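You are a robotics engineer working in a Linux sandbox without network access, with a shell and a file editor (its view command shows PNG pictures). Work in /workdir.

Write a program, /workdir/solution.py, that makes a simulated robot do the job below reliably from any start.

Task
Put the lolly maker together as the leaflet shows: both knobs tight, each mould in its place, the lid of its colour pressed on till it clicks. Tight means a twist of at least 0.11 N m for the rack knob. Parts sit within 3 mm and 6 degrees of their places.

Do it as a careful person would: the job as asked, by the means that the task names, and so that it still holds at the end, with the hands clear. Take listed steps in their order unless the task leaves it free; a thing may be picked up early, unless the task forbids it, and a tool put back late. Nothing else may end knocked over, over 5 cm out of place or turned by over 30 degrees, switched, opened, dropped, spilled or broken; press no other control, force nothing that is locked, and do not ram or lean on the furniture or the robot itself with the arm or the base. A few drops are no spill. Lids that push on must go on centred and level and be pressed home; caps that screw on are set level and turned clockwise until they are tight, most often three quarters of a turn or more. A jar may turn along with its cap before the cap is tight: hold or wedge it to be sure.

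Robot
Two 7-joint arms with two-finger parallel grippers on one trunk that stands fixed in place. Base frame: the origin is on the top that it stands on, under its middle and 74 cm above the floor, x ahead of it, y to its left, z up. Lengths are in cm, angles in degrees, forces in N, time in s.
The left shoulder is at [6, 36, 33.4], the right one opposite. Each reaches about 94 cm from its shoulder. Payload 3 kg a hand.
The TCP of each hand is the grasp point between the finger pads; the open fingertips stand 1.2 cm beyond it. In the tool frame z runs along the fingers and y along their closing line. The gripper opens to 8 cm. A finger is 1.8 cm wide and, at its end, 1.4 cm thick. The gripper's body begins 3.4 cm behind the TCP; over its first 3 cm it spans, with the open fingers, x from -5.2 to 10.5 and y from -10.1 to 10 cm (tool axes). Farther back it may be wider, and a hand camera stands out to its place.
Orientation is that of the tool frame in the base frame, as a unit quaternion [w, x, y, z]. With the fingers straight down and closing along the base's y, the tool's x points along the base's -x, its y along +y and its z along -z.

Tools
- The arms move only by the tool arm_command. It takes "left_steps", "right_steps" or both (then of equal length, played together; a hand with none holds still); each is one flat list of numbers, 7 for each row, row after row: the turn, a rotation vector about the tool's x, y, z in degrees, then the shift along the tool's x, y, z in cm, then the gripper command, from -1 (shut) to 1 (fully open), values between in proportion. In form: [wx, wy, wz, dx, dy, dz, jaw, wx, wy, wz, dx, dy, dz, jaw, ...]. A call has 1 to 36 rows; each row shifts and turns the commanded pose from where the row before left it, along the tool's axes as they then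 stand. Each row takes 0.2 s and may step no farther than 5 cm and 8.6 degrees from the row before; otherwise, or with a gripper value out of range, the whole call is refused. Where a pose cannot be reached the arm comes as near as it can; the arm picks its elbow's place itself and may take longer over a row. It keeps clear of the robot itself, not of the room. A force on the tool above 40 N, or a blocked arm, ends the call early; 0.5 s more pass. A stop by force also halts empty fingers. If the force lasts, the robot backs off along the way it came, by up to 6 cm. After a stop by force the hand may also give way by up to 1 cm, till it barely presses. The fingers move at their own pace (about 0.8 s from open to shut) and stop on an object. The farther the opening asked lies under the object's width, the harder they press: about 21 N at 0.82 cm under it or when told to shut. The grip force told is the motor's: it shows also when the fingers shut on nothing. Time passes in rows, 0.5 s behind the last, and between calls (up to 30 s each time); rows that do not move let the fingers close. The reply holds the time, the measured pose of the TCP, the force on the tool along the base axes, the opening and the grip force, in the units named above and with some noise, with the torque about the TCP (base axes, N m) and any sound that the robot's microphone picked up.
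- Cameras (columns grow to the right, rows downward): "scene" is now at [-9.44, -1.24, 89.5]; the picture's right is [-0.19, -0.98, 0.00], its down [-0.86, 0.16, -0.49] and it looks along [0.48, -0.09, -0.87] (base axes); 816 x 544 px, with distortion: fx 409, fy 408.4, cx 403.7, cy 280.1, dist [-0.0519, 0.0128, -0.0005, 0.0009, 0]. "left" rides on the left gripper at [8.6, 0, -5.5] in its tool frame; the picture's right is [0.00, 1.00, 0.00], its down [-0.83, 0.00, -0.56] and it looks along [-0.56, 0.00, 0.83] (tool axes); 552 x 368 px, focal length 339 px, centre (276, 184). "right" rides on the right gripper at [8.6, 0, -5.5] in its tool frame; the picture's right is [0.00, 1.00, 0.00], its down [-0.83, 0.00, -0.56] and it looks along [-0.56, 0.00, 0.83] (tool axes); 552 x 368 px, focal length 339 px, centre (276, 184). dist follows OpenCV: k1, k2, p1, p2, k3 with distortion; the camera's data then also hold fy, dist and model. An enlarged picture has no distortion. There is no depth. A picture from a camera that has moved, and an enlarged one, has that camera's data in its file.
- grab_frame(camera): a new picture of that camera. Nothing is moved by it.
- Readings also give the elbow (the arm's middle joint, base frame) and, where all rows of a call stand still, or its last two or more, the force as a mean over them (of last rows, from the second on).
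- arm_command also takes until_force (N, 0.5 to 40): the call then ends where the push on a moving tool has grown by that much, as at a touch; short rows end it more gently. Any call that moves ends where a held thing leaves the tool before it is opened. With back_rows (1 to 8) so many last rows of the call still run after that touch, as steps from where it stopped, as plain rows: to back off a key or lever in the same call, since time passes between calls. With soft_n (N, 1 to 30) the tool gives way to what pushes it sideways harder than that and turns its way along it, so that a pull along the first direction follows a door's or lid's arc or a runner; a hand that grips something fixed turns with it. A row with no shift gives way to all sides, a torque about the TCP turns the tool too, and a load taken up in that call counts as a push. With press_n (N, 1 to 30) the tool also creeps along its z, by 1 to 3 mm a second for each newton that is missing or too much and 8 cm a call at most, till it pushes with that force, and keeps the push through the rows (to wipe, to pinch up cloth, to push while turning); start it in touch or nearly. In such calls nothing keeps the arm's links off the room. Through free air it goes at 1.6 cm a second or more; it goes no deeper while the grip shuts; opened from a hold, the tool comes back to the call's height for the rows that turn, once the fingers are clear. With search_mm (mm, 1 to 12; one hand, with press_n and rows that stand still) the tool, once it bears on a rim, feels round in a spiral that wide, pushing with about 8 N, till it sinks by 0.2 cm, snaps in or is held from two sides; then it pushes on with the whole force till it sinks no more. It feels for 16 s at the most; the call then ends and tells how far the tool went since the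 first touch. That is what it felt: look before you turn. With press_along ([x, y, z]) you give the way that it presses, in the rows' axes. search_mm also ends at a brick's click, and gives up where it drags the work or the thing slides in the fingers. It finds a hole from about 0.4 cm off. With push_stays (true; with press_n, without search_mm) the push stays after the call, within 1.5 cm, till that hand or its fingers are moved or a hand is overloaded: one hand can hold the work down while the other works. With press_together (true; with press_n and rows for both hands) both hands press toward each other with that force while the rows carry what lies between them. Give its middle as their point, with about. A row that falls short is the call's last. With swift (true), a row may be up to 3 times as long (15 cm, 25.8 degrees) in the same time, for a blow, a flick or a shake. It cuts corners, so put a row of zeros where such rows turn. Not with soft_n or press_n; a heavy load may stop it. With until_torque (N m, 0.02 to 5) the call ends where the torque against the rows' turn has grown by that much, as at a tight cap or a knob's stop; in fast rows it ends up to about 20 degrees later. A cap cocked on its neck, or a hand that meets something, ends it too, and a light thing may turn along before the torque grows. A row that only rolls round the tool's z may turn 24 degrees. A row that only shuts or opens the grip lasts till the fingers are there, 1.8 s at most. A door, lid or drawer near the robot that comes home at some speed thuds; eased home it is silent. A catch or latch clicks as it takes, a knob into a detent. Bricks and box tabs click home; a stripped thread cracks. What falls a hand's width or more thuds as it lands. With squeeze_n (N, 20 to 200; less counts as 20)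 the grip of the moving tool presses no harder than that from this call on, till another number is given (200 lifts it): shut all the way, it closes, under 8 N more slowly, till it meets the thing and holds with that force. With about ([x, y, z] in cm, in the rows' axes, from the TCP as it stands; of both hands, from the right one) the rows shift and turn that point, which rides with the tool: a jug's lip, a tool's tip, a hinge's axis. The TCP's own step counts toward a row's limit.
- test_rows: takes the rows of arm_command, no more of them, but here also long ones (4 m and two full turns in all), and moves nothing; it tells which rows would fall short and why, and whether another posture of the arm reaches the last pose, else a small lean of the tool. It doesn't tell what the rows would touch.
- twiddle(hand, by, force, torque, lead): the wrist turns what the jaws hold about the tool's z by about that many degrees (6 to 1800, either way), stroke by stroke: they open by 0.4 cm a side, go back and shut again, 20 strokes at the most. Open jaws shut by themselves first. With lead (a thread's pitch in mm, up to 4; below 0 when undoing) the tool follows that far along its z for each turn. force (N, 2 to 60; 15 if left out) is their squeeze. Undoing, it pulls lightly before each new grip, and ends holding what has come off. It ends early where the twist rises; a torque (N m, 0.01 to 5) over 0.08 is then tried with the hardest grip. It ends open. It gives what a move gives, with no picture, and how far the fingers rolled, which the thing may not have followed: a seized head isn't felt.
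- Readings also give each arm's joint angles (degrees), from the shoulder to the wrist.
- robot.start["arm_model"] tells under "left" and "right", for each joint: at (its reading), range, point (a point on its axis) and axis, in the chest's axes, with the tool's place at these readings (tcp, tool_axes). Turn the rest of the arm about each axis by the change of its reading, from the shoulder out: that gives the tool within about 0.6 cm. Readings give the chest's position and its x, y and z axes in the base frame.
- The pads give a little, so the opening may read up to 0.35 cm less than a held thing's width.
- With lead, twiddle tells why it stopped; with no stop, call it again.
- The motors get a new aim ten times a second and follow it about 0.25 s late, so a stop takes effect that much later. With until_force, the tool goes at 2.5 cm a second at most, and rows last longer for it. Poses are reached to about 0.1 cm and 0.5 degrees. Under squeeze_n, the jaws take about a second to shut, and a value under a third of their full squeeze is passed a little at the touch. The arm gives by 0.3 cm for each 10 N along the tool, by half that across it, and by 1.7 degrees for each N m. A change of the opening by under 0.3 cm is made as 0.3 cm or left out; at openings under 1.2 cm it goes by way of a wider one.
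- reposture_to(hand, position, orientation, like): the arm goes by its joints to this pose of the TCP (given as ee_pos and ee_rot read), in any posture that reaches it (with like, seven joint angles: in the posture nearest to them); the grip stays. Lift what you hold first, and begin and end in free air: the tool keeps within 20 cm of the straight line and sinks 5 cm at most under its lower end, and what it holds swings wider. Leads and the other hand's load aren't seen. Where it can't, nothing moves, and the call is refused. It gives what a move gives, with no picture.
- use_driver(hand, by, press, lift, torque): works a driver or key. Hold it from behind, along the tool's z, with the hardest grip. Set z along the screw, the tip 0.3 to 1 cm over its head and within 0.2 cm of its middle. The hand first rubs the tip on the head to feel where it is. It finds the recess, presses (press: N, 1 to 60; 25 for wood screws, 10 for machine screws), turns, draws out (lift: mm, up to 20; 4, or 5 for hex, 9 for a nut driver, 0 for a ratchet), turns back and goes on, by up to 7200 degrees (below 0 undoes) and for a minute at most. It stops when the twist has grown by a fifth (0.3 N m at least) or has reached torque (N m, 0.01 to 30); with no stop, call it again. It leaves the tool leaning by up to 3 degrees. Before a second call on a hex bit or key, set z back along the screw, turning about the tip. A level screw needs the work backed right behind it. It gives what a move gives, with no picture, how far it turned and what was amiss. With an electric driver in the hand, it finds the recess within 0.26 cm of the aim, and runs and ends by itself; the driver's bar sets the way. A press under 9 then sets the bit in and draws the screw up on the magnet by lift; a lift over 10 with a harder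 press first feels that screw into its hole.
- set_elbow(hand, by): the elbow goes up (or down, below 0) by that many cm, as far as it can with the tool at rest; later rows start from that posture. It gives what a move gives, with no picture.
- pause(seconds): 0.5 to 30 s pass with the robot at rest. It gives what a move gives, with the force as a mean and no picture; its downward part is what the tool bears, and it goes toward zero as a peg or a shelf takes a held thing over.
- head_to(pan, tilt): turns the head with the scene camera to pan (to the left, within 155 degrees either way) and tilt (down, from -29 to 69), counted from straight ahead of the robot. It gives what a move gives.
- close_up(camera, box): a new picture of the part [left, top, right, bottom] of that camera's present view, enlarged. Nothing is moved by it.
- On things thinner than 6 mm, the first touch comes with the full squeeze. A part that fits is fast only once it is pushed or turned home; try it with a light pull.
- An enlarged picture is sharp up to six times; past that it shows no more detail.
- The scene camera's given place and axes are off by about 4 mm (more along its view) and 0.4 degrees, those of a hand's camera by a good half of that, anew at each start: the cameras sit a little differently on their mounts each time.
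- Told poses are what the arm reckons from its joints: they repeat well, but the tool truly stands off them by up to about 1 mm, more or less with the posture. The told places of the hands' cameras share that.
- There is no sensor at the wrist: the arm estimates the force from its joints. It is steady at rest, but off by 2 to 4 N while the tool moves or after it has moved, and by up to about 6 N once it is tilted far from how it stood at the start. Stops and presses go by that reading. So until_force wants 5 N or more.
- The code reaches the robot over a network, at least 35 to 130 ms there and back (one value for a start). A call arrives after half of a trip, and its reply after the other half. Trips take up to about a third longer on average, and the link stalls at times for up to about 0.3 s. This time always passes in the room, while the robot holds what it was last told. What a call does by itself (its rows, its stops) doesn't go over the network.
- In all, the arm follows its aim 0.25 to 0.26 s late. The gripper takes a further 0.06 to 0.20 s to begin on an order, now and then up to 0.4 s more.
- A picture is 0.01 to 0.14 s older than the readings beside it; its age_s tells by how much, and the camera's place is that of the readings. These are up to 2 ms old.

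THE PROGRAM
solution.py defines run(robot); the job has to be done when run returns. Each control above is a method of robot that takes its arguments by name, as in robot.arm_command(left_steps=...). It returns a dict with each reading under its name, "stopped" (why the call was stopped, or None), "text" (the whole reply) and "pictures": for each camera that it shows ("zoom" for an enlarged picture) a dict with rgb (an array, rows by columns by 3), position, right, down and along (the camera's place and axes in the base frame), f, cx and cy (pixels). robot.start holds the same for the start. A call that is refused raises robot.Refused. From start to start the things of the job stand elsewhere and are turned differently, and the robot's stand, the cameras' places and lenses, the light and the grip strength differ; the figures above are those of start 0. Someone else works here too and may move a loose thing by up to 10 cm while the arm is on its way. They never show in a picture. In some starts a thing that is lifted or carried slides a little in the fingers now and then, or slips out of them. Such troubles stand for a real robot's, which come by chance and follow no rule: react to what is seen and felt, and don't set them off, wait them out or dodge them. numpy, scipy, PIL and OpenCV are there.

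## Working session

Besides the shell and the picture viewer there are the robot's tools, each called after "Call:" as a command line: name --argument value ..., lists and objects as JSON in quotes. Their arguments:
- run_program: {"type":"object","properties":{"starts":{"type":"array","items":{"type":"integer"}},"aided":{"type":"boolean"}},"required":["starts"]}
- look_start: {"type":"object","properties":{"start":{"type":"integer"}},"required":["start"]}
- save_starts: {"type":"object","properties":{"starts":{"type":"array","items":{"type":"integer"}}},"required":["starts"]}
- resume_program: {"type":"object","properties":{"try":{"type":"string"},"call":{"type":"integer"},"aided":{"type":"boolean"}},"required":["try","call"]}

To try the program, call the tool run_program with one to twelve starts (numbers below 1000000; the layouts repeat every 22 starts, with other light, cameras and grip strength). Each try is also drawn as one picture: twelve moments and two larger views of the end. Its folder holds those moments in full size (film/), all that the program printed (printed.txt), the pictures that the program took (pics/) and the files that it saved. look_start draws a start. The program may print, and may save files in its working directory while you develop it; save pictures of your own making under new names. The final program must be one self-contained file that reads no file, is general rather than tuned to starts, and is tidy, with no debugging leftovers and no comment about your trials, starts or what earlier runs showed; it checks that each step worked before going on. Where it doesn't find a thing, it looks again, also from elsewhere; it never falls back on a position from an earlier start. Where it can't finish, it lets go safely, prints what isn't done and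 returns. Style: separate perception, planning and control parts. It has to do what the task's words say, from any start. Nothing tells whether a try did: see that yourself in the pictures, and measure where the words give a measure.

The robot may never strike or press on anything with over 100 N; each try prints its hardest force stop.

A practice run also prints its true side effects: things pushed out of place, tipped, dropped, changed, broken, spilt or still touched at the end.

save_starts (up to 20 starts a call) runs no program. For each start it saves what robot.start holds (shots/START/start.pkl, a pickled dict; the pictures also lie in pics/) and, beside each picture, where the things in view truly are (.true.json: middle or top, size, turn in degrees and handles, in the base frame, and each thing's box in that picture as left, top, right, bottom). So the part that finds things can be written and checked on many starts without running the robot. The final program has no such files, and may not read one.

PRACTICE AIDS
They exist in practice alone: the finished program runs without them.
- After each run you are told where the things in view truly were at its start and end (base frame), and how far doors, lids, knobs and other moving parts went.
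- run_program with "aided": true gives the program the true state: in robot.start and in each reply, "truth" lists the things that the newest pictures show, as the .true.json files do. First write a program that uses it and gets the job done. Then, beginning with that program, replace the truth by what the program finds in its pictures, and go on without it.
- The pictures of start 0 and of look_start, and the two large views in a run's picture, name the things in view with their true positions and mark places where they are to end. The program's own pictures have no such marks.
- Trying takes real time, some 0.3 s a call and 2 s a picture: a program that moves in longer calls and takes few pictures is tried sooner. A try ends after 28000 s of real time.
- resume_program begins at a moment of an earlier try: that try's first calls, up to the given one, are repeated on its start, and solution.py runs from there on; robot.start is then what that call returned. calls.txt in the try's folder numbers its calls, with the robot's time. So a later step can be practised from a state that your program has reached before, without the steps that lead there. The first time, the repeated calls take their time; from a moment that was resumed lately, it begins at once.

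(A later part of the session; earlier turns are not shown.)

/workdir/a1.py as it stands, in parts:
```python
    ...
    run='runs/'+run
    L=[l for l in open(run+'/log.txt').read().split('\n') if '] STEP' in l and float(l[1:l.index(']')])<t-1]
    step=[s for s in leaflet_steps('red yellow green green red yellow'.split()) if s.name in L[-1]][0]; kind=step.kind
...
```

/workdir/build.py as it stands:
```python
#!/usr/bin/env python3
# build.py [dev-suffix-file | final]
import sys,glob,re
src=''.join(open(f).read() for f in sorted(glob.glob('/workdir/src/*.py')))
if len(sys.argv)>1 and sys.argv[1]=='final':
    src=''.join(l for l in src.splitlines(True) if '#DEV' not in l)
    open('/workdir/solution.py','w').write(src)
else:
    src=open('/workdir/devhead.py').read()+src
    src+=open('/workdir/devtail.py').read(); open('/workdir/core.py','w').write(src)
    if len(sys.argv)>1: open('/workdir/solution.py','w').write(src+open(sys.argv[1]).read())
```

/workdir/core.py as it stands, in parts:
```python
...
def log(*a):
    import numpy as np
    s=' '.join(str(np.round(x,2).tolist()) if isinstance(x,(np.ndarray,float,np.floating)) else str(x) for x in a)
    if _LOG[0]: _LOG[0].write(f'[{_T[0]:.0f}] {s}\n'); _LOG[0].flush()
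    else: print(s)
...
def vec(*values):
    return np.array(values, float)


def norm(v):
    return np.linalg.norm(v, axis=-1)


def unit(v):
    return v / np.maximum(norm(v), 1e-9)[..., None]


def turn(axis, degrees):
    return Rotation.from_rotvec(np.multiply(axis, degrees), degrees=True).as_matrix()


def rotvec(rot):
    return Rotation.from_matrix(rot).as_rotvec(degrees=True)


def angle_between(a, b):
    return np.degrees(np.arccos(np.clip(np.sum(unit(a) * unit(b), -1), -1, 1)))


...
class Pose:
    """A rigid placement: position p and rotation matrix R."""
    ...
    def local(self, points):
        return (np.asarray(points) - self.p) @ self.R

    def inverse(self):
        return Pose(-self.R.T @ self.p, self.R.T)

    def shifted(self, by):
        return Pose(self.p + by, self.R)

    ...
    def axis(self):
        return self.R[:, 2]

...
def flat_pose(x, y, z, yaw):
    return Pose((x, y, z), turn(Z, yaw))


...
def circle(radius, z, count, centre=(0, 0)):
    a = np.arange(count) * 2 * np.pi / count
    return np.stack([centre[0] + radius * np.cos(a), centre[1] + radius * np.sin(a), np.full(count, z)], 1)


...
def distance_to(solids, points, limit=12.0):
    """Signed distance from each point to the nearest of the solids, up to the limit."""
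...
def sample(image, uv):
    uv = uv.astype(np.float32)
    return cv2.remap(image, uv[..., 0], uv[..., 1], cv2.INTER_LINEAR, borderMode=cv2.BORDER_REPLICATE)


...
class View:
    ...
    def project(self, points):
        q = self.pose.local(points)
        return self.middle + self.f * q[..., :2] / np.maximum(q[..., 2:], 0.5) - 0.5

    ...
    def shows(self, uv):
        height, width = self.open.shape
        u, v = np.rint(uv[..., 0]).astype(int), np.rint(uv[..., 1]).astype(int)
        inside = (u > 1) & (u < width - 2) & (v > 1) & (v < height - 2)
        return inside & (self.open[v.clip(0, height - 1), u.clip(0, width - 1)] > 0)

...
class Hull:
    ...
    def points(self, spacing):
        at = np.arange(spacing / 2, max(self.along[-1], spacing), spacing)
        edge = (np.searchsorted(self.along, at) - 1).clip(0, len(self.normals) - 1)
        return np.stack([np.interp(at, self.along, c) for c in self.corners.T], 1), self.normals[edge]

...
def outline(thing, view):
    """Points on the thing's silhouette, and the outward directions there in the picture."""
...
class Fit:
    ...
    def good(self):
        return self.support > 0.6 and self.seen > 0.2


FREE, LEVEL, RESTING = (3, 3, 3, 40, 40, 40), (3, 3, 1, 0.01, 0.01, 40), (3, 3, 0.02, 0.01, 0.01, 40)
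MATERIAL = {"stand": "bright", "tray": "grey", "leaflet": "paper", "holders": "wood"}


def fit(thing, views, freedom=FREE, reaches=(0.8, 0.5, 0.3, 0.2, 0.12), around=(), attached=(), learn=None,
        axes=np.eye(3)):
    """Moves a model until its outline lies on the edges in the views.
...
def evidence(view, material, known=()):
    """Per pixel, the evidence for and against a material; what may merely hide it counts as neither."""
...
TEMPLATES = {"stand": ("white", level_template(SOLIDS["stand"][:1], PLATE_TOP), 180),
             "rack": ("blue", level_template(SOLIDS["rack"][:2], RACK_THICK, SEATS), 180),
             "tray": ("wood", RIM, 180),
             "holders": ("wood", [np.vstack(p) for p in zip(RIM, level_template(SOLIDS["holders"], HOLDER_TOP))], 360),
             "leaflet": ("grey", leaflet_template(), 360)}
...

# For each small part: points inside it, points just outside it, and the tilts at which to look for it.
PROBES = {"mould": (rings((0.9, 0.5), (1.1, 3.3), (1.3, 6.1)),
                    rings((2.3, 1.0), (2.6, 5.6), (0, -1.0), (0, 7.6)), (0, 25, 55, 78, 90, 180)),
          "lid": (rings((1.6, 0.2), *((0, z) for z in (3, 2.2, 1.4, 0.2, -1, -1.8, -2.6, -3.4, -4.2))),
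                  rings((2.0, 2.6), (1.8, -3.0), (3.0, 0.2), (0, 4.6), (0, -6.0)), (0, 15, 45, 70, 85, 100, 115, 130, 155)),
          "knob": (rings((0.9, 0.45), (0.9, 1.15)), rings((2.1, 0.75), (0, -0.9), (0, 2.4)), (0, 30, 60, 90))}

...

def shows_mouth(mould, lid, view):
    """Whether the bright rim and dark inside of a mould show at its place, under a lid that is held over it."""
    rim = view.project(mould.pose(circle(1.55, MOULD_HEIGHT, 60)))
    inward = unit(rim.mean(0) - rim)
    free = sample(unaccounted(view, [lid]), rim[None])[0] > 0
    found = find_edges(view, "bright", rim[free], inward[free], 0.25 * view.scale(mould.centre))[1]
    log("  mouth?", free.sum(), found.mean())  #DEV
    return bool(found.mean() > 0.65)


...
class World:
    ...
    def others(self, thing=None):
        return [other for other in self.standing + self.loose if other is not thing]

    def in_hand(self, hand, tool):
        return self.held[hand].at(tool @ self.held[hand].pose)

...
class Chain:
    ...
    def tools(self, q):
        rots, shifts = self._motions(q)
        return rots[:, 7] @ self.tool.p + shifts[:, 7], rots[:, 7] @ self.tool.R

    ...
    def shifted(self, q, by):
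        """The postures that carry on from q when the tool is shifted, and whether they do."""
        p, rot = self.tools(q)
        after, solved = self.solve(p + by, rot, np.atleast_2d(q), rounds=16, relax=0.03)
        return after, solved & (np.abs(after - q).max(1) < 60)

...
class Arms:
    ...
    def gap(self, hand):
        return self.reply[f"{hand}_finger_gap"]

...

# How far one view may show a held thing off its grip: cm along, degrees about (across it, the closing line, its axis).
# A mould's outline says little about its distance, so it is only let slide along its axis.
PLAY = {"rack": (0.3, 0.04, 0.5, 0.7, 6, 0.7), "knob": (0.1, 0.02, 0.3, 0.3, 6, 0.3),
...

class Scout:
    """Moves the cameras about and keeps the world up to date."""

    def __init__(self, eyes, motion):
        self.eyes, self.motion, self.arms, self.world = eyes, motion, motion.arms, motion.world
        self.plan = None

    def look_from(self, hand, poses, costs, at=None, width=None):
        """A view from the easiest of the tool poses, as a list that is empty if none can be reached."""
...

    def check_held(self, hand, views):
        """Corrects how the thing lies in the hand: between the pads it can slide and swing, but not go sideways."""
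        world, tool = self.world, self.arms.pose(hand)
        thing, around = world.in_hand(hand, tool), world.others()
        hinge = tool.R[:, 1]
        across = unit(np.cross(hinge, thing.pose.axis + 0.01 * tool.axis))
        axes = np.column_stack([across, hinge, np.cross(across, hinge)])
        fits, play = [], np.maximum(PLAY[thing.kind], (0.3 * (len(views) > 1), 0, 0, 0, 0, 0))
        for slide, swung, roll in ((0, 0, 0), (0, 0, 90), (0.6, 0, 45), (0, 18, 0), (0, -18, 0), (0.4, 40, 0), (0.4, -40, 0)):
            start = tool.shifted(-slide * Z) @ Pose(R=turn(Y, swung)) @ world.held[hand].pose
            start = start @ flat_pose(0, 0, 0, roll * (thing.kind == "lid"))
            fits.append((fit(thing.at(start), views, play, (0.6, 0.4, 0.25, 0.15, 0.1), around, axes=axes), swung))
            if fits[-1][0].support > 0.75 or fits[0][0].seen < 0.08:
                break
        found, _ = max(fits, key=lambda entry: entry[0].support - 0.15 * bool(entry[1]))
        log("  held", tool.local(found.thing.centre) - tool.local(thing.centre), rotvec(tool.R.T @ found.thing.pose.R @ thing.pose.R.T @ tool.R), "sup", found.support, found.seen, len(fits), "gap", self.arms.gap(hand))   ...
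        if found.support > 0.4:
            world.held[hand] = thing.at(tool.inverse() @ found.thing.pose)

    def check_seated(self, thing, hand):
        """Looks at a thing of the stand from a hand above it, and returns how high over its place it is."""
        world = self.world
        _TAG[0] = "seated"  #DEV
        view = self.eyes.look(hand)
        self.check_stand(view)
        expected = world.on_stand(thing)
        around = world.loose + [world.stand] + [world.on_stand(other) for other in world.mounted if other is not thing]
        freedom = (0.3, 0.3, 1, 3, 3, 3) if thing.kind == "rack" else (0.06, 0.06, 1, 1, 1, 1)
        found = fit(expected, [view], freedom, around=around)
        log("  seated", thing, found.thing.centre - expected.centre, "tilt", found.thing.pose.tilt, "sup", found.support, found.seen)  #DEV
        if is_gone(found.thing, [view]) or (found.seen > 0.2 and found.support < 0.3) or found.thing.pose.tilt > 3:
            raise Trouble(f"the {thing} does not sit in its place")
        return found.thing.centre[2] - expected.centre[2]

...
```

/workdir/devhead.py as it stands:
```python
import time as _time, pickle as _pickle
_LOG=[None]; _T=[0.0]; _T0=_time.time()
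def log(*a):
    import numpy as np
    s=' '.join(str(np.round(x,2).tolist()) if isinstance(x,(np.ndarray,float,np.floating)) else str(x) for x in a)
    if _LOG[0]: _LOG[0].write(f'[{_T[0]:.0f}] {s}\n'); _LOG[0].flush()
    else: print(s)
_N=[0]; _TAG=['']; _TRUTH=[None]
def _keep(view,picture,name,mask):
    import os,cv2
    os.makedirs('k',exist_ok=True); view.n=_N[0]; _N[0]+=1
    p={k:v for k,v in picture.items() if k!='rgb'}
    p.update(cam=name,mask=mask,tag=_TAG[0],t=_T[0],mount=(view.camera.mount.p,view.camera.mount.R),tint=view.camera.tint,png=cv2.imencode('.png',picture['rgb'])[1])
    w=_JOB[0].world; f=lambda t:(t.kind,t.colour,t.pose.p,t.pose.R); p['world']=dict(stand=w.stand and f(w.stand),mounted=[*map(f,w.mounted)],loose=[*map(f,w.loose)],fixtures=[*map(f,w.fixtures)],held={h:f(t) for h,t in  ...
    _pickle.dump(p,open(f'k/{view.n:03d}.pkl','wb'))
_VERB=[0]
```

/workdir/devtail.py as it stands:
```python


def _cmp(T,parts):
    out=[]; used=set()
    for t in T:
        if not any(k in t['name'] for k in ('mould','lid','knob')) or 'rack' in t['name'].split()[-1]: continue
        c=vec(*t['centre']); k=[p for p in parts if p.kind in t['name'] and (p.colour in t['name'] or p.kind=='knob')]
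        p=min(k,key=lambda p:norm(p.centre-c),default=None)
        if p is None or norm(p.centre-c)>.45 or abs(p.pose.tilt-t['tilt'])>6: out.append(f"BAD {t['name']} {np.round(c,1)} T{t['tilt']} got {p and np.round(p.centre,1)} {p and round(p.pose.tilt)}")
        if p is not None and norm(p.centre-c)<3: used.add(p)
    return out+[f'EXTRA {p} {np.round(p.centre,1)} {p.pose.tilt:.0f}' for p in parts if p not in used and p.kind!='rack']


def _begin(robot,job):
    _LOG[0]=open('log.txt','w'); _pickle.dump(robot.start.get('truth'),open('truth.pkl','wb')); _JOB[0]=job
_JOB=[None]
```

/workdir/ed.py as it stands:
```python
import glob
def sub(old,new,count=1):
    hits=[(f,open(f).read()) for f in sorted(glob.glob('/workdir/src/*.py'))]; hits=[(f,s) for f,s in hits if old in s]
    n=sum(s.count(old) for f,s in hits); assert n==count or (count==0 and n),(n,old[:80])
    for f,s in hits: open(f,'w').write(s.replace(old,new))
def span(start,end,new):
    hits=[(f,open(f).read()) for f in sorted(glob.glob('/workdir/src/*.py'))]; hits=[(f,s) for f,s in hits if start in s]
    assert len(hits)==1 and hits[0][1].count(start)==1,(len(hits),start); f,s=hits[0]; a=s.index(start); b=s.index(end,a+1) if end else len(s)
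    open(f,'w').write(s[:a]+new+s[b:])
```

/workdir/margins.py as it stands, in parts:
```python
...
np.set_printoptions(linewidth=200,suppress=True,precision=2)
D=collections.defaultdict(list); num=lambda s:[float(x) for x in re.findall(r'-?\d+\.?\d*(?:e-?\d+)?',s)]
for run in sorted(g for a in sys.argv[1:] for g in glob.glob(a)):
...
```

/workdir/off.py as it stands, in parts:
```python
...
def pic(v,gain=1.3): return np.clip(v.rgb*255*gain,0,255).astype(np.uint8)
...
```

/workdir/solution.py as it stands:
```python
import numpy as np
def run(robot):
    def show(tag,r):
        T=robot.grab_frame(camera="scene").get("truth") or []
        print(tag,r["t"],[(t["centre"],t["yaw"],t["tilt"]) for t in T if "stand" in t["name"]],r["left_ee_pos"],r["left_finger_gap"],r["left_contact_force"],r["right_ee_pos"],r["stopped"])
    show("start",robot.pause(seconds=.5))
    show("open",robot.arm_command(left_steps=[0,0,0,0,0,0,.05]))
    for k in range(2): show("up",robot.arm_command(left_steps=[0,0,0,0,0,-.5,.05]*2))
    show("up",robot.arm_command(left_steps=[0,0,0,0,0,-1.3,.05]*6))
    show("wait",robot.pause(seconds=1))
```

View /tmp/a.png

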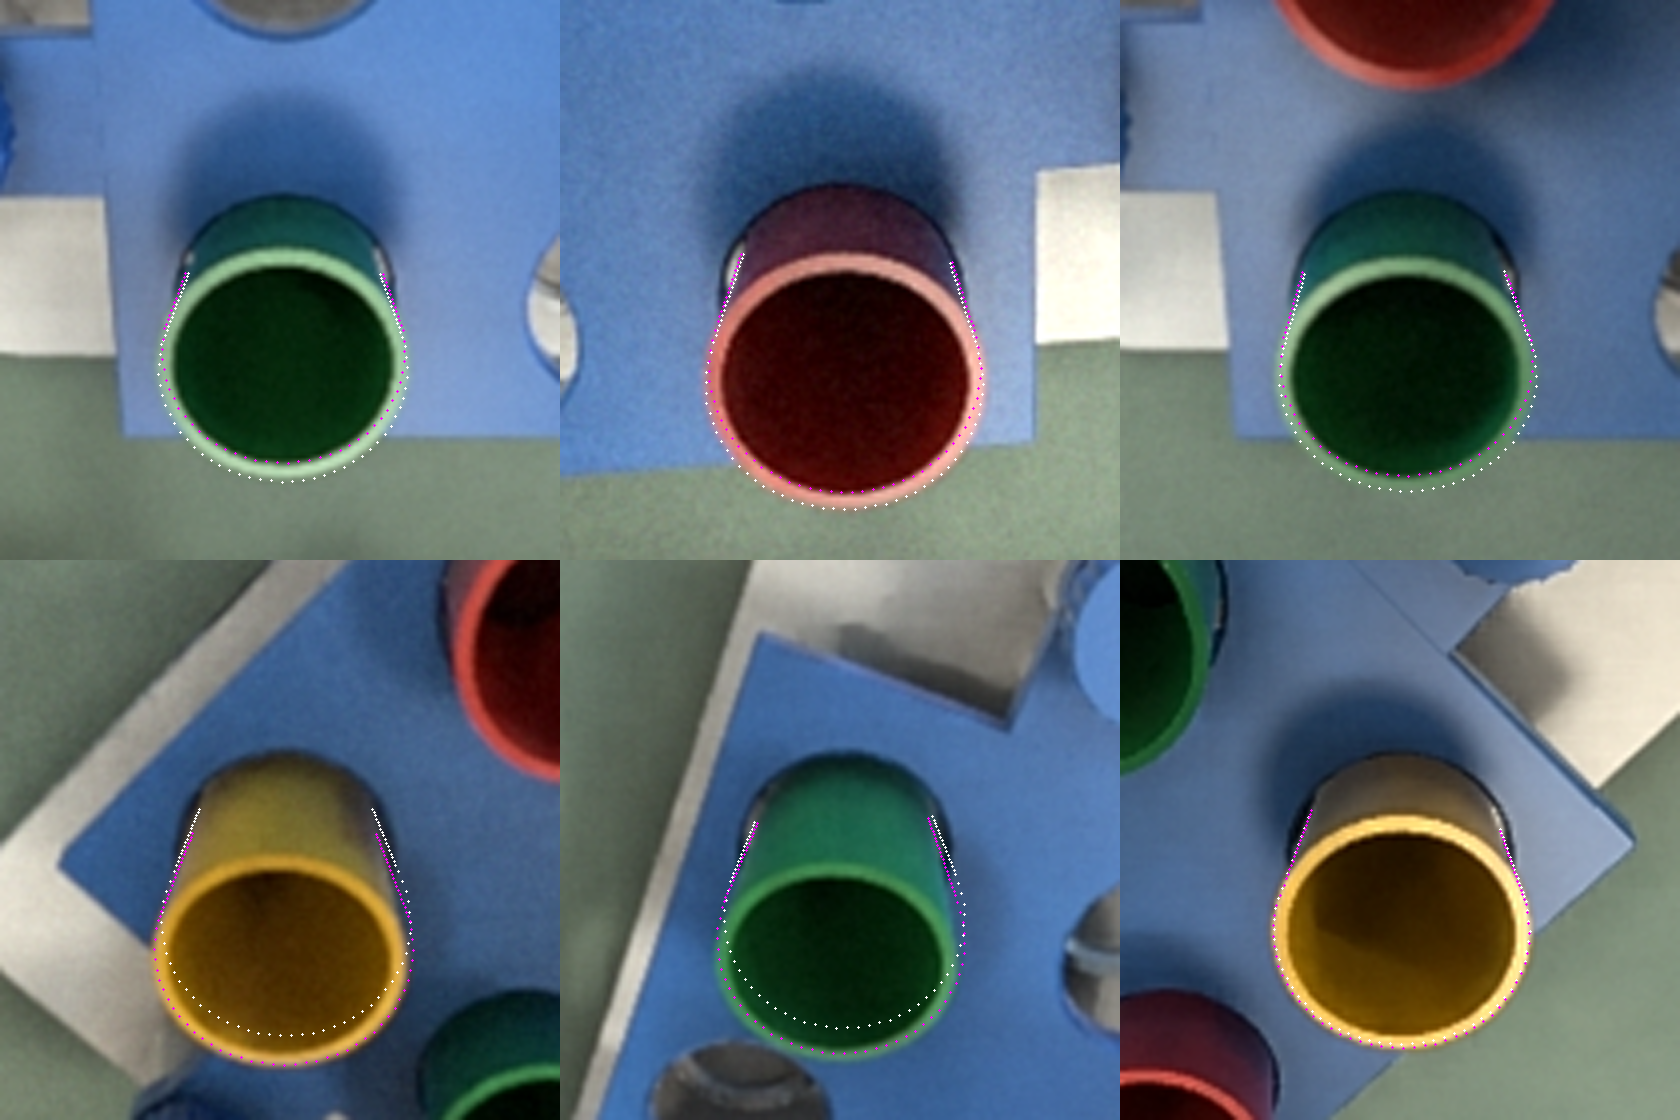

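```bash
cd /workdir && python - <<'E'
from ed import *
sub('''def shows_mouth(mould, lid, view):''','''def slid_poses(thing, tool, views, around, count=3):
    """The poses to which a thing may have slid and swung between the pads that agree best with the views."""
    inside, outside, _ = PROBES[thing.kind]
    weights = np.repeat([1 / len(inside), -0.35 / len(outside)], [len(inside), len(outside)])
    held, ticks = tool.inverse() @ thing.pose, np.arange(-2.8, 2.9, 0.4)
    shifts, swings = map(np.array, zip(*(((x, 0, z), swung) for x in ticks for z in ticks for swung in range(-100, 101, 10))))
    rots = turn(Y, swings[:, None])
    uv = [view.project(tool(held(np.vstack([inside, outside])) @ np.swapaxes(rots, 1, 2) + shifts[:, None])) for view in views]
    alike = [other for other in around if other.colour == thing.colour]
    scores = sum((sample(evidence(view, thing.colour, alike), at) @ (1, -1) * view.shows(at)) @ weights
                 for view, at in zip(views, uv)) - norm(shifts) / 30 - np.abs(swings) / 600
    scores[distance_to(thing.at(held).solids, np.einsum("nij,ni->nj", rots, 0.3 * Z - shifts)) > 1.0] = -9
    poses = []
    for _ in range(count):
        k = scores.argmax()
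        poses.append(tool @ Pose(shifts[k], rots[k]) @ held)
        scores[(norm(shifts - shifts[k]) < 1.0) & (np.abs(swings - swings[k]) < 25)] = -9
    return poses


# How far one view may show a held thing off its grip: cm along, degrees about (across it, the closing line, its axis).
# A mould's outline says little about its distance, so at first it is only let slide along its axis.
PLAY = {"rack": (0.3, 0.04, 0.5, 0.7, 6, 0.7), "knob": (0.1, 0.02, 0.3, 0.3, 6, 0.3),
        "mould": (0.012, 0.04, 0.5, 0.7, 5, 0.7), "lid": (0.3, 0.04, 0.5, 0.7, 5, 40)}
WIDE_PLAY = (0.3, 0.05, 0.5, 1.5, 6, 0.7)


def find_held(thing, tool, views, around):
    """Fits a thing that is held at the tool: between the pads it can slide and swing, but not go sideways."""
    def best_from(poses, play):
        fits, hinge = [], tool.R[:, 1]
        for pose, roll in itertools.product(poses, (0, 90) if thing.kind == "lid" else (0,)):
            across = unit(np.cross(hinge, pose.axis + 0.01 * tool.axis))
            fits.append(fit(thing.at(pose @ flat_pose(0, 0, 0, roll)), views, play, (0.6, 0.4, 0.25, 0.15, 0.1), around,
                            axes=np.column_stack([across, hinge, np.cross(across, hinge)])))
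        return max(fits, key=lambda found: found.sureness)

    wide = np.maximum(PLAY[thing.kind], WIDE_PLAY)
    near = best_from([thing.pose], wide if len(views) > 1 else PLAY[thing.kind])
    if near.sureness > 0.8:
        return near
    far = best_from([thing.pose, *slid_poses(thing, tool, views, around)], wide)
    return far if far.sureness > max(0.7, near.support + 0.12, 0.8 * (near.seen < 0.08)) else near


def shows_mouth(mould, lid, view):''')
sub('''        return self.support > 0.6 and self.seen > 0.2
''','''        return self.support > 0.6 and self.seen > 0.2

    @property
    def sureness(self):
        return self.support * min(self.seen / 0.15, 1)
''')
sub('''(0, -0.9), (0, 2.4)), (0, 30, 60, 90))}''','''(0, -0.9), (0, 2.4)), (0, 30, 60, 90)),
          "rack": (*(points[::7] for points in TEMPLATES["rack"][1]), ())}''')
sub("# For each small part: points inside it","# For each part: points inside it")
span("# How far one view may show a held thing off its grip: cm along, degrees about (across it, the closing line, its axis).\n# A mould's outline says little about its distance, so it is only","class Scout:","")
span("    def check_held(self, hand, views):","    def check_seated(",'''    def check_held(self, hand, views):
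        """Corrects how the thing lies in the hand."""
        world, tool = self.world, self.arms.pose(hand)
        thing = world.in_hand(hand, tool)
        found = find_held(thing, tool, views, world.others())
        log("  held", tool.local(found.thing.centre) - tool.local(thing.centre), rotvec(tool.R.T @ found.thing.pose.R @ thing.pose.R.T @ tool.R), "sup", found.support, found.seen, "gap", self.arms.gap(hand))  #DEV
        if found.support > 0.4:
            world.held[hand] = thing.at(tool.inverse() @ found.thing.pose)

''')
E
./build.py; cat > t21.py <<'E'
"""regression of the in-hand fits"""
from off import *
import re,sys
for run in sys.argv[1:]:
    L=[l for l in open(run+'/log.txt').read().split('\n') if ']   held ' in l]; sup=[]; t0=time.time()
    for l in L:
        t=float(l[1:l.index(']')]); V=at(run,t,t,['held','pass','aim']); V=[v for v in V if v.t==V[-1].t]
        if not V or not V[0].world.held: continue
        w=V[0].world; h=V[0].camera.name; tool=w.tools[h]; th=w.in_hand(h,tool)
        f=find_held(th,tool,V,w.others()); n=[float(x) for x in re.findall(r'-?\d+\.?\d*',l[l.index(']'):])]
        d=tool.local(f.thing.centre)-tool.local(th.centre); sw=angle_between(f.thing.pose.axis,th.pose.axis); osw=angle_between(turn(vec(*n[3:6]),1)@tool.R.T@th.pose.axis,tool.R.T@th.pose.axis)
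        if f.seen>.1: sup.append(f.support)
        if norm(d-n[:3])>.3 or abs(sw-osw)>4 or (f.support<.6 and f.seen>.1): print(' ',int(t),V[0].tag,len(V),th,'old',np.array(n[:3]),round(osw),n[6],n[7],'new',d,round(sw),round(f.support,2),round(f.seen,2))
    print(run,len(L),np.percentile(sup,[5,25,50]),round(time.time()-t0),flush=True)
E
(python t21.py runs/027* runs/030_start101 > /tmp/r1 2>&1 &) ; python t21.py runs/029* runs/028* runs/030_start10[35] > /tmp/r2 2>&1; sleep 20; cat /tmp/r1 /tmp/r2
```

```text
  496 aim 1 knob old [-0.01 -0.   -0.04] 0 0.52 0.33 new [-0.01 -0.   -0.04] 0 0.55 0.33
runs/027_start100 49 [0.87 0.95 1.  ] 5
  959 aim 1 green mould old [-0.06  0.01  0.3 ] 2 0.59 0.56 new [-0.36 -0.01  0.05] 2 0.71 0.53
  1021 pass 2 red mould old [-0.3  -0.    0.36] 0 0.55 0.14 new [-0.1  -0.01  0.1 ] 1 0.49 0.13
  1206 held 1 green lid old [-0.07  0.01 -0.12] 1 0.73 0.47 new [-0.19  0.01 -0.93] 25 0.93 0.35
  1211 aim 1 green lid old [ 0.09  0.01 -0.08] 1 0.72 0.47 new [ 0.19  0.01 -1.21] 25 0.95 0.33
runs/027_start88 51 [0.8  0.93 0.99] 4
  1395 held 1 yellow lid old [0. 0. 0.] 0 0.0 0.1 new [0. 0. 0.] 0 0.0 0.1
  1403 pass 1 yellow lid old [0. 0. 0.] 0 0.0 0.15 new [0. 0. 0.] 0 0.0 0.15
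runs/027_start94 52 [0.82 0.93 0.99] 4
  253 aim 1 knob old [0. 0. 0.] 0 0.0 0.15 new [0. 0. 0.] 0 0.0 0.15
  498 held 1 knob old [ 0.29 -0.    0.1 ] 20 1.0 0.45 new [ 0.45 -0.01 -0.21] 46 1.0 0.48
  1080 aim 1 yellow mould old [ 0.01 -0.    0.32] 4 0.77 0.53 new [-0.19  0.    0.8 ] 9 0.87 0.48
  1192 held 1 green lid old [-0.08 -0.02 -0.  ] 0 0.76 0.49 new [ 0.04 -0.03 -0.87] 17 0.93 0.38
  1234 held 1 green lid old [0. 0. 0.] 0 0.0 0.25 new [0. 0. 0.] 0 0.0 0.25
runs/027_start96 52 [0.76 0.92 0.97] 4
runs/027_start97 52 [0.79 0.92 0.97] 5
runs/027_start98 49 [0.89 0.96 0.99] 4
runs/027_start99 6 [0.9  0.92 0.98] 0
  276 aim 1 knob old [-0.01  0.   -0.26] 1 0.32 0.22 new [-0.01  0.   -0.26] 1 0.32 0.22
  870 pass 2 green mould old [-0.22  0.05  0.44] 0 0.61 0.48 new [-0.09  0.02 -0.01] 7 0.79 0.41
  894 aim 1 green mould old [-0.   -0.04  1.08] 2 0.52 0.76 new [-0.   -0.03 -0.05] 2 0.46 0.52
  898 aim 1 green mould old [-0.01 -0.06  0.28] 2 0.58 0.8 new [ 0.   -0.08 -0.09] 1 0.56 0.75
  1115 held 1 green mould old [0. 0. 0.] 0 0.0 0.47 new [0. 0. 0.] 0 0.0 0.45
  1264 pass 2 green mould old [0.06 0.01 0.1 ] 2 0.62 0.51 new [-0.08  0.01 -0.01] 6 0.78 0.45
  1285 aim 1 green mould old [0.   0.04 0.96] 4 0.62 0.77 new [ 0.28  0.07 -0.05] 5 0.96 0.51
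  1289 aim 1 green mould old [-0.01  0.04  0.08] 0 0.61 0.78 new [ 0.02  0.05 -0.27] 4 0.62 0.74
  1395 pass 1 green lid old [0. 0. 0.] 0 0.0 0.0 new [ 1.28 -0.02  2.74] 27 1.0 0.55
  1400 pass 2 green lid old [ 1.75 -0.    1.73] 40 0.22 0.63 new [ 1.18 -0.07  3.02] 25 0.99 0.7
  1442 pass 1 green lid old [0. 0. 0.] 0 0.0 0.0 new [ 1.36 -0.02  2.68] 37 1.0 0.55
  1449 pass 2 green lid old [ 1.91 -0.    1.7 ] 41 0.19 0.66 new [ 1.28 -0.05  3.15] 27 0.99 0.7
  1492 pass 1 green lid old [0. 0. 0.] 0 0.0 0.0 new [ 0.94 -0.01  3.23] 55 0.9 0.51
  1499 pass 2 green lid old [0.29 0.   0.6 ] 1 0.06 0.38 new [ 1.38 -0.04  3.21] 29 0.96 0.71
  1543 pass 1 green lid old [0. 0. 0.] 0 0.0 0.0 new [ 1.06 -0.01  3.12] 56 0.92 0.51
  1550 pass 2 green lid old [ 0.3 -0.   0.6] 1 0.06 0.38 new [ 1.38 -0.04  3.23] 30 0.99 0.72
  1594 pass 1 green lid old [0. 0. 0.] 0 0.0 0.0 new [ 1.08 -0.02  3.13] 56 0.9 0.51
  1601 pass 2 green lid old [0.25 0.   0.62] 1 0.06 0.39 new [ 1.4  -0.05  3.26] 30 0.96 0.71
  1646 pass 1 green lid old [0. 0. 0.] 0 0.0 0.0 new [ 1.5  -0.01  3.12] 38 1.0 0.61
  1652 pass 2 green lid old [ 0.29 -0.    0.63] 1 0.06 0.38 new [ 1.54 -0.05  3.28] 32 0.93 0.73
runs/030_start101 46 [0.47 0.8  0.94] 7
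  264 aim 1 knob old [-0.    0.   -0.05] 0 0.32 0.22 new [-0.    0.   -0.06] 0 0.32 0.22
  906 pass 2 green mould old [ 0.26 -0.    0.05] 1 0.65 0.45 new [ 0.07  0.   -0.14] 6 0.86 0.41
  934 aim 1 green mould old [-0.01 -0.04  0.25] 7 0.73 0.73 new [ 0.16 -0.06 -0.02] 9 0.95 0.69
  1095 aim 1 yellow lid old [-0.12  0.    0.49] 1 0.73 0.19 new [-0.04 -0.01 -1.45] 42 0.96 0.21
  1120 aim 1 yellow lid old [0.72 0.   0.1 ] 21 0.92 0.26 new [-0.    0.    0.16] 1 0.58 0.23
runs/029_start101 43 [0.62 0.88 0.96] 4
  1355 held 1 green lid old [-0.08  0.01 -0.11] 0 0.76 0.48 new [-0.12  0.01 -0.91] 21 0.93 0.33
runs/029_start102 59 [0.83 0.92 1.  ] 5
runs/029_start103 52 [0.94 0.97 1.  ] 4
  565 aim 1 knob old [-0.01  0.   -0.01] 0 0.5 0.31 new [-0.75  0.    0.72] 3 0.97 0.34
  879 aim 1 yellow mould old [-0.01  0.01  0.13] 0 0.75 0.54 new [ 0.02  0.01 -0.28] 1 0.69 0.51
  1166 held 1 green lid old [-0.07 -0.01 -0.16] 0 0.76 0.47 new [-0.04 -0.01 -0.97] 17 0.94 0.34
runs/029_start104 49 [0.72 0.95 0.98] 4
  224 held 1 rack old [-0.07 -0.    0.06] 3 0.21 0.25 new [-0.06 -0.    0.05] 3 0.21 0.26
  229 aim 2 rack old [ 0.06  0.   -0.02] 3 0.23 0.26 new [0.12 0.01 0.02] 5 0.15 0.39
  234 aim 2 rack old [ 0.04  0.   -0.  ] 8 0.52 0.24 new [-0.03  0.04  0.61] 9 0.97 0.38
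  1179 aim 1 yellow mould old [-0.   -0.01  0.15] 2 0.77 0.54 new [ 0.3  -0.01 -0.64] 10 0.86 0.48
runs/029_start105 55 [0.78 0.98 1.  ] 6
runs/029_start106 53 [0.84 0.92 0.99] 4
runs/029_start121 19 [0.84 0.97 1.  ] 1
runs/028_start47 10 [0.8  0.9  0.97] 2
runs/028_start88 9 [0.93 0.99 1.  ] 1
  292 aim 1 knob old [-0.  0. -0.] 0 0.58 0.52 new [-0.86  0.    1.05] 21 0.76 0.59
  916 held 1 knob old [ 0.38 -0.01 -0.12] 42 0.89 0.5 new [ 0.14 -0.01  0.05] 47 0.95 0.49
runs/028_start97 11 [0.73 0.84 0.94] 1
runs/028_start99 8 [0.92 0.97 1.  ] 0
  576 aim 1 knob old [ 0.01  0.   -0.09] 2 0.58 0.22 new [ 0.01  0.   -0.09] 3 0.58 0.22
  900 pass 1 green lid old [-0.04  0.   -0.04] 0 1.0 0.07 new [-0.05  0.    0.46] 18 1.0 0.13
runs/030_start103 24 [0.87 0.94 0.99] 2
  219 held 1 rack old [-0.04  0.   -0.02] 3 0.21 0.25 new [-0.04  0.   -0.02] 3 0.21 0.25
  223 aim 2 rack old [ 0.05  0.01 -0.07] 3 0.24 0.26 new [ 0.16 -0.    0.17] 6 0.22 0.39
  228 aim 2 rack old [0.05 0.01 0.08] 7 0.56 0.25 new [-0.01  0.05  0.49] 8 0.96 0.37
  540 aim 1 knob old [ 0.6   0.   -0.06] 43 0.44 0.38 new [0.02 0.   0.04] 1 0.26 0.37
runs/030_start105 10 [0.22 0.25 0.96] 2
```

```bash
cd /workdir && cat > a1.py <<'E'
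from off import *
import sys
ims=[]
for a in sys.argv[1:]:
    run,t=a.split(':'); t=float(t)
    V=at('runs/'+run,t,t,['held','pass','aim']); V=[v for v in V if v.t==V[-1].t]
    w=V[0].world; h=V[0].camera.name; tool=w.tools[h]; th=w.in_hand(h,tool); v=V[0]
    f=find_held(th,tool,V[:1],w.others()); print(a,th,round(f.support,2),round(f.seen,2))
    im=pic(v); im[v.open==0]//=2; im=cv2.resize(im[98:,96:456],None,fx=1.5,fy=1.5,interpolation=cv2.INTER_CUBIC)
    for x,col in ((th,(255,255,255)),(f.thing,(255,0,255))):
        for u in (v.project(outline(x,v)[0])-(96,98)+.5)*1.5: cv2.circle(im,tuple(u.astype(int)),1,col,-1)
    ims.append(im)
while len(ims)%3: ims.append(ims[0]*0)
cv2.imwrite('/tmp/a.png',np.vstack([np.hstack(ims[i:i+3]) for i in range(0,len(ims),3)])[...,::-1])
E
python a1.py 027_start88:1206 027_start96:1080 029_start105:1179 029_start101:1095 029_start104:565 028_start97:292 030_start101:276 029_start105:224 027_start96:1234 027_start94:1395 030_start101:1115 027_start96:253
```

```text
027_start88:1206 green lid 0.93 0.35
027_start96:1080 yellow mould 0.87 0.48
029_start105:1179 yellow mould 0.86 0.48
029_start101:1095 yellow lid 0.96 0.21
029_start104:565 knob 0.97 0.34
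028_start97:292 knob 0.76 0.59
030_start101:276 knob 0.32 0.22
029_start105:224 rack 0.21 0.26
027_start96:1234 green lid 0.0 0.25
027_start94:1395 yellow lid 0.0 0.1
030_start101:1115 green mould 0.0 0.45
027_start96:253 knob 0.0 0.15
```

View /tmp/a.png

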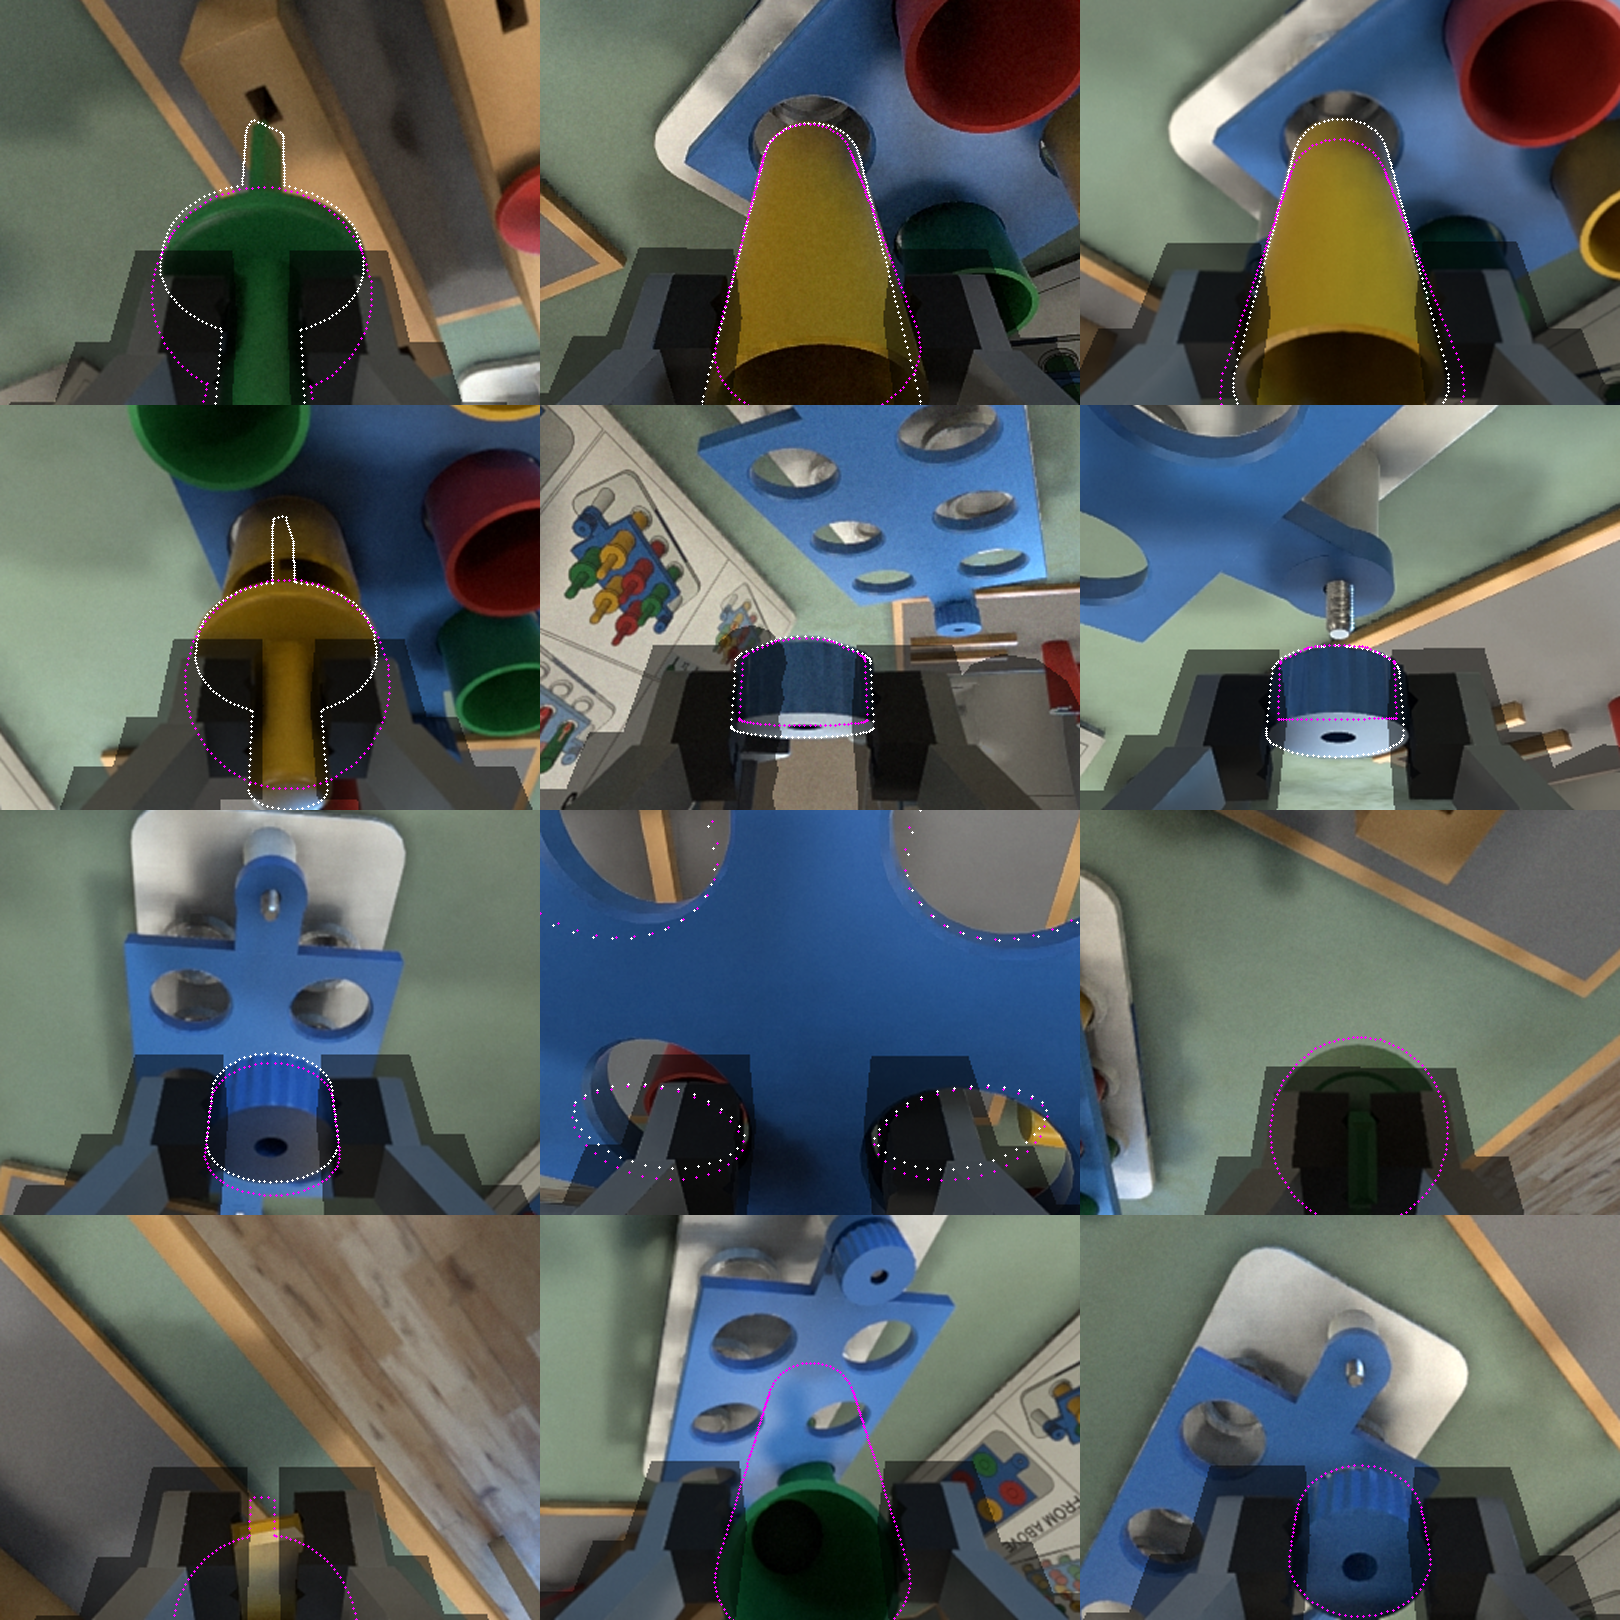

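```bash
cd /workdir && python - <<'E'
from ed import *
span('''# How far one view may show a held thing off its grip''','def shows_mouth(','''# How far one view may show a held thing off its grip: cm along, degrees about (across it, the closing line, its axis).
# A mould's outline says little about its distance, so at first it is only let slide along its axis.
PLAY = {"rack": (0.3, 0.04, 0.5, 0.7, 6, 0.7), "knob": (0.1, 0.02, 0.3, 0.3, 6, 0.3),
        "mould": (0.012, 0.04, 0.5, 0.7, 5, 0.7), "lid": (0.3, 0.04, 0.5, 0.7, 5, 40)}
WIDE_PLAY = (0.3, 0.12, 0.5, 2.5, 6, 0.7)
SMALL_SLIPS = ((0.6, 0), (0.5, 9), (0.5, -9), (0, 18), (0, -18), (0.4, 40), (0.4, -40))    # cm down, degrees swung


def find_held(thing, tool, views, around):
    """Fits a thing that is held at the tool: between the pads it can slide and swing, but not go sideways.

    The farther a fit lies from the grip, the better it has to be.
    """
    def best_from(poses, play):
        fits, hinge = [], tool.R[:, 1]
        for pose, roll in itertools.product(poses, (0, 90) if thing.kind == "lid" else (0,)):
            across = unit(np.cross(hinge, pose.axis + 0.01 * tool.axis))
            fits.append(fit(thing.at(pose @ flat_pose(0, 0, 0, roll)), views, play, (0.6, 0.4, 0.25, 0.15, 0.1), around,
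                            axes=np.column_stack([across, hinge, np.cross(across, hinge)])))
        return max(fits, key=lambda found: found.sureness)

    wide = np.maximum(PLAY[thing.kind], WIDE_PLAY)
    play = wide if len(views) > 1 else PLAY[thing.kind]
    best = best_from([thing.pose], play)
    if best.support < 0.75 and best.seen > 0.08:
        held = tool.inverse() @ thing.pose
        found = best_from([tool.shifted(-down * Z) @ Pose(R=turn(Y, swung)) @ held for down, swung in SMALL_SLIPS], play)
        best = found if found.sureness > max(0.65, best.support + 0.2) else best
    if thing.kind != "knob" and best.sureness < 0.65:
        found = best_from([thing.pose, *slid_poses(thing, tool, views, around)], wide)
        best = found if found.sureness > max(0.85, best.sureness + 0.3) and found.seen > 0.25 else best
    return best


''')
E
./build.py; sed -i 's/V=\[v for v in V if v.t==V\[-1\].t\]/V=[v for v in V if v.t==V[-1].t and v.camera.name!="scene"]/' t21.py
(python t21.py runs/027* runs/030_start101 > /tmp/r1 2>&1 &) ; python t21.py runs/029* runs/028* runs/030_start10[35] > /tmp/r2 2>&1; sleep 20; cat /tmp/r1 /tmp/r2
```

```text
  496 aim 1 knob old [-0.01 -0.   -0.04] 0 0.52 0.33 new [-0.01 -0.   -0.04] 0 0.55 0.33
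runs/027_start100 49 [0.87 0.95 1.  ] 4
  959 aim 1 green mould old [-0.06  0.01  0.3 ] 2 0.59 0.56 new [ 0.03  0.02 -0.18] 1 0.55 0.52
  1021 pass 2 red mould old [-0.3  -0.    0.36] 0 0.55 0.14 new [-0.09 -0.02  0.1 ] 1 0.49 0.13
runs/027_start88 51 [0.72 0.92 0.99] 5
  1395 held 1 yellow lid old [0. 0. 0.] 0 0.0 0.1 new [0. 0. 0.] 0 0.0 0.1
  1403 pass 1 yellow lid old [0. 0. 0.] 0 0.0 0.15 new [0. 0. 0.] 0 0.0 0.15
runs/027_start94 52 [0.82 0.94 0.99] 5
  253 aim 1 knob old [0. 0. 0.] 0 0.0 0.15 new [0. 0. 0.] 0 0.0 0.15
  1234 held 1 green lid old [0. 0. 0.] 0 0.0 0.25 new [0. 0. 0.] 0 0.0 0.25
runs/027_start96 52 [0.75 0.92 0.97] 4
runs/027_start97 52 [0.79 0.9  0.97] 4
runs/027_start98 49 [0.89 0.96 1.  ] 4
runs/027_start99 6 [0.79 0.87 0.98] 0
  276 aim 1 knob old [-0.01  0.   -0.26] 1 0.32 0.22 new [-0.01  0.   -0.26] 1 0.32 0.22
  870 pass 2 green mould old [-0.22  0.05  0.44] 0 0.61 0.48 new [-0.11  0.02  0.01] 7 0.79 0.41
  894 aim 1 green mould old [-0.   -0.04  1.08] 2 0.52 0.76 new [ 0.46 -0.19 -0.18] 6 0.97 0.54
  898 aim 1 green mould old [-0.01 -0.06  0.28] 2 0.58 0.8 new [ 0.4  -0.18 -1.25] 9 0.99 0.55
  1115 held 1 green mould old [0. 0. 0.] 0 0.0 0.47 new [0. 0. 0.] 0 0.0 0.45
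  1264 pass 2 green mould old [0.06 0.01 0.1 ] 2 0.62 0.51 new [-0.18  0.08  0.33] 0 0.62 0.53
  1285 aim 1 green mould old [0.   0.04 0.96] 4 0.62 0.77 new [0.3  0.05 0.01] 4 0.97 0.52
  1289 aim 1 green mould old [-0.01  0.04  0.08] 0 0.61 0.78 new [ 0.02  0.05 -0.27] 4 0.62 0.74
  1395 pass 1 green lid old [0. 0. 0.] 0 0.0 0.0 new [ 1.22 -0.03  2.82] 28 1.0 0.55
  1400 pass 2 green lid old [ 1.75 -0.    1.73] 40 0.22 0.63 new [ 1.19 -0.09  3.01] 25 0.99 0.69
  1442 pass 1 green lid old [0. 0. 0.] 0 0.0 0.0 new [ 1.37 -0.04  2.67] 37 1.0 0.55
  1449 pass 2 green lid old [ 1.91 -0.    1.7 ] 41 0.19 0.66 new [ 1.24 -0.08  3.16] 28 0.99 0.7
  1492 pass 1 green lid old [0. 0. 0.] 0 0.0 0.0 new [ 0.94 -0.01  3.23] 55 0.9 0.51
  1499 pass 2 green lid old [0.29 0.   0.6 ] 1 0.06 0.38 new [ 1.37 -0.06  3.21] 29 0.96 0.71
  1543 pass 1 green lid old [0. 0. 0.] 0 0.0 0.0 new [ 1.06 -0.01  3.11] 56 0.92 0.51
  1550 pass 2 green lid old [ 0.3 -0.   0.6] 1 0.06 0.38 new [ 1.37 -0.05  3.23] 31 0.99 0.72
  1594 pass 1 green lid old [0. 0. 0.] 0 0.0 0.0 new [ 1.08 -0.03  3.12] 56 0.91 0.51
  1601 pass 2 green lid old [0.25 0.   0.62] 1 0.06 0.39 new [ 1.39 -0.08  3.26] 30 0.96 0.71
  1646 pass 1 green lid old [0. 0. 0.] 0 0.0 0.0 new [ 1.5  -0.03  3.13] 38 1.0 0.62
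  1652 pass 2 green lid old [ 0.29 -0.    0.63] 1 0.06 0.38 new [ 1.53 -0.07  3.28] 32 0.93 0.73
runs/030_start101 46 [0.61 0.85 0.96] 10
  264 aim 1 knob old [-0.    0.   -0.05] 0 0.32 0.22 new [-0.    0.   -0.06] 0 0.32 0.22
  906 pass 2 green mould old [ 0.26 -0.    0.05] 1 0.65 0.45 new [ 0.06  0.   -0.14] 6 0.88 0.4
  928 aim 1 green mould old [-0.   -0.02  0.32] 3 0.55 0.71 new [ 0.33 -0.06  0.2 ] 4 0.96 0.69
  934 aim 1 green mould old [-0.01 -0.04  0.25] 7 0.73 0.73 new [ 0.34 -0.05 -0.09] 7 0.92 0.69
runs/029_start101 43 [0.67 0.88 0.94] 4
runs/029_start102 59 [0.82 0.92 1.  ] 4
runs/029_start103 52 [0.88 0.97 1.  ] 4
  565 aim 1 knob old [-0.01  0.   -0.01] 0 0.5 0.31 new [-0.01 -0.   -0.02] 0 0.5 0.31
  879 aim 1 yellow mould old [-0.01  0.01  0.13] 0 0.75 0.54 new [ 0.02  0.01 -0.28] 1 0.69 0.51
runs/029_start104 49 [0.7  0.94 0.98] 5
  224 held 1 rack old [-0.07 -0.    0.06] 3 0.21 0.25 new [-0.06 -0.    0.05] 3 0.21 0.26
  229 aim 1 rack old [ 0.06  0.   -0.02] 3 0.23 0.26 new [ 0.06  0.   -0.02] 3 0.23 0.26
  234 aim 1 rack old [ 0.04  0.   -0.  ] 8 0.52 0.24 new [-0.06  0.1   0.6 ] 9 0.93 0.27
runs/029_start105 55 [0.72 0.98 1.  ] 6
runs/029_start106 53 [0.84 0.93 0.99] 3
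runs/029_start121 19 [0.77 0.97 1.  ] 1
runs/028_start47 10 [0.8  0.88 0.97] 1
runs/028_start88 9 [0.94 0.99 1.  ] 1
  292 aim 1 knob old [-0.  0. -0.] 0 0.58 0.52 new [-0.  0. -0.] 0 0.58 0.52
runs/028_start97 11 [0.64 0.8  0.89] 1
runs/028_start99 8 [0.92 0.97 1.  ] 1
  576 aim 1 knob old [ 0.01  0.   -0.09] 2 0.58 0.22 new [ 0.01  0.   -0.09] 3 0.58 0.22
runs/030_start103 24 [0.85 0.91 0.99] 2
  219 held 1 rack old [-0.04  0.   -0.02] 3 0.21 0.25 new [-0.04  0.   -0.02] 3 0.21 0.25
  223 aim 1 rack old [ 0.05  0.01 -0.07] 3 0.24 0.26 new [ 0.06  0.01 -0.07] 3 0.24 0.26
  228 aim 1 rack old [0.05 0.01 0.08] 7 0.56 0.25 new [ 0.03 -0.    0.07] 7 0.56 0.24
  540 aim 1 knob old [ 0.6   0.   -0.06] 43 0.44 0.38 new [0.02 0.   0.04] 1 0.26 0.37
runs/030_start105 10 [0.22 0.25 0.76] 2
```

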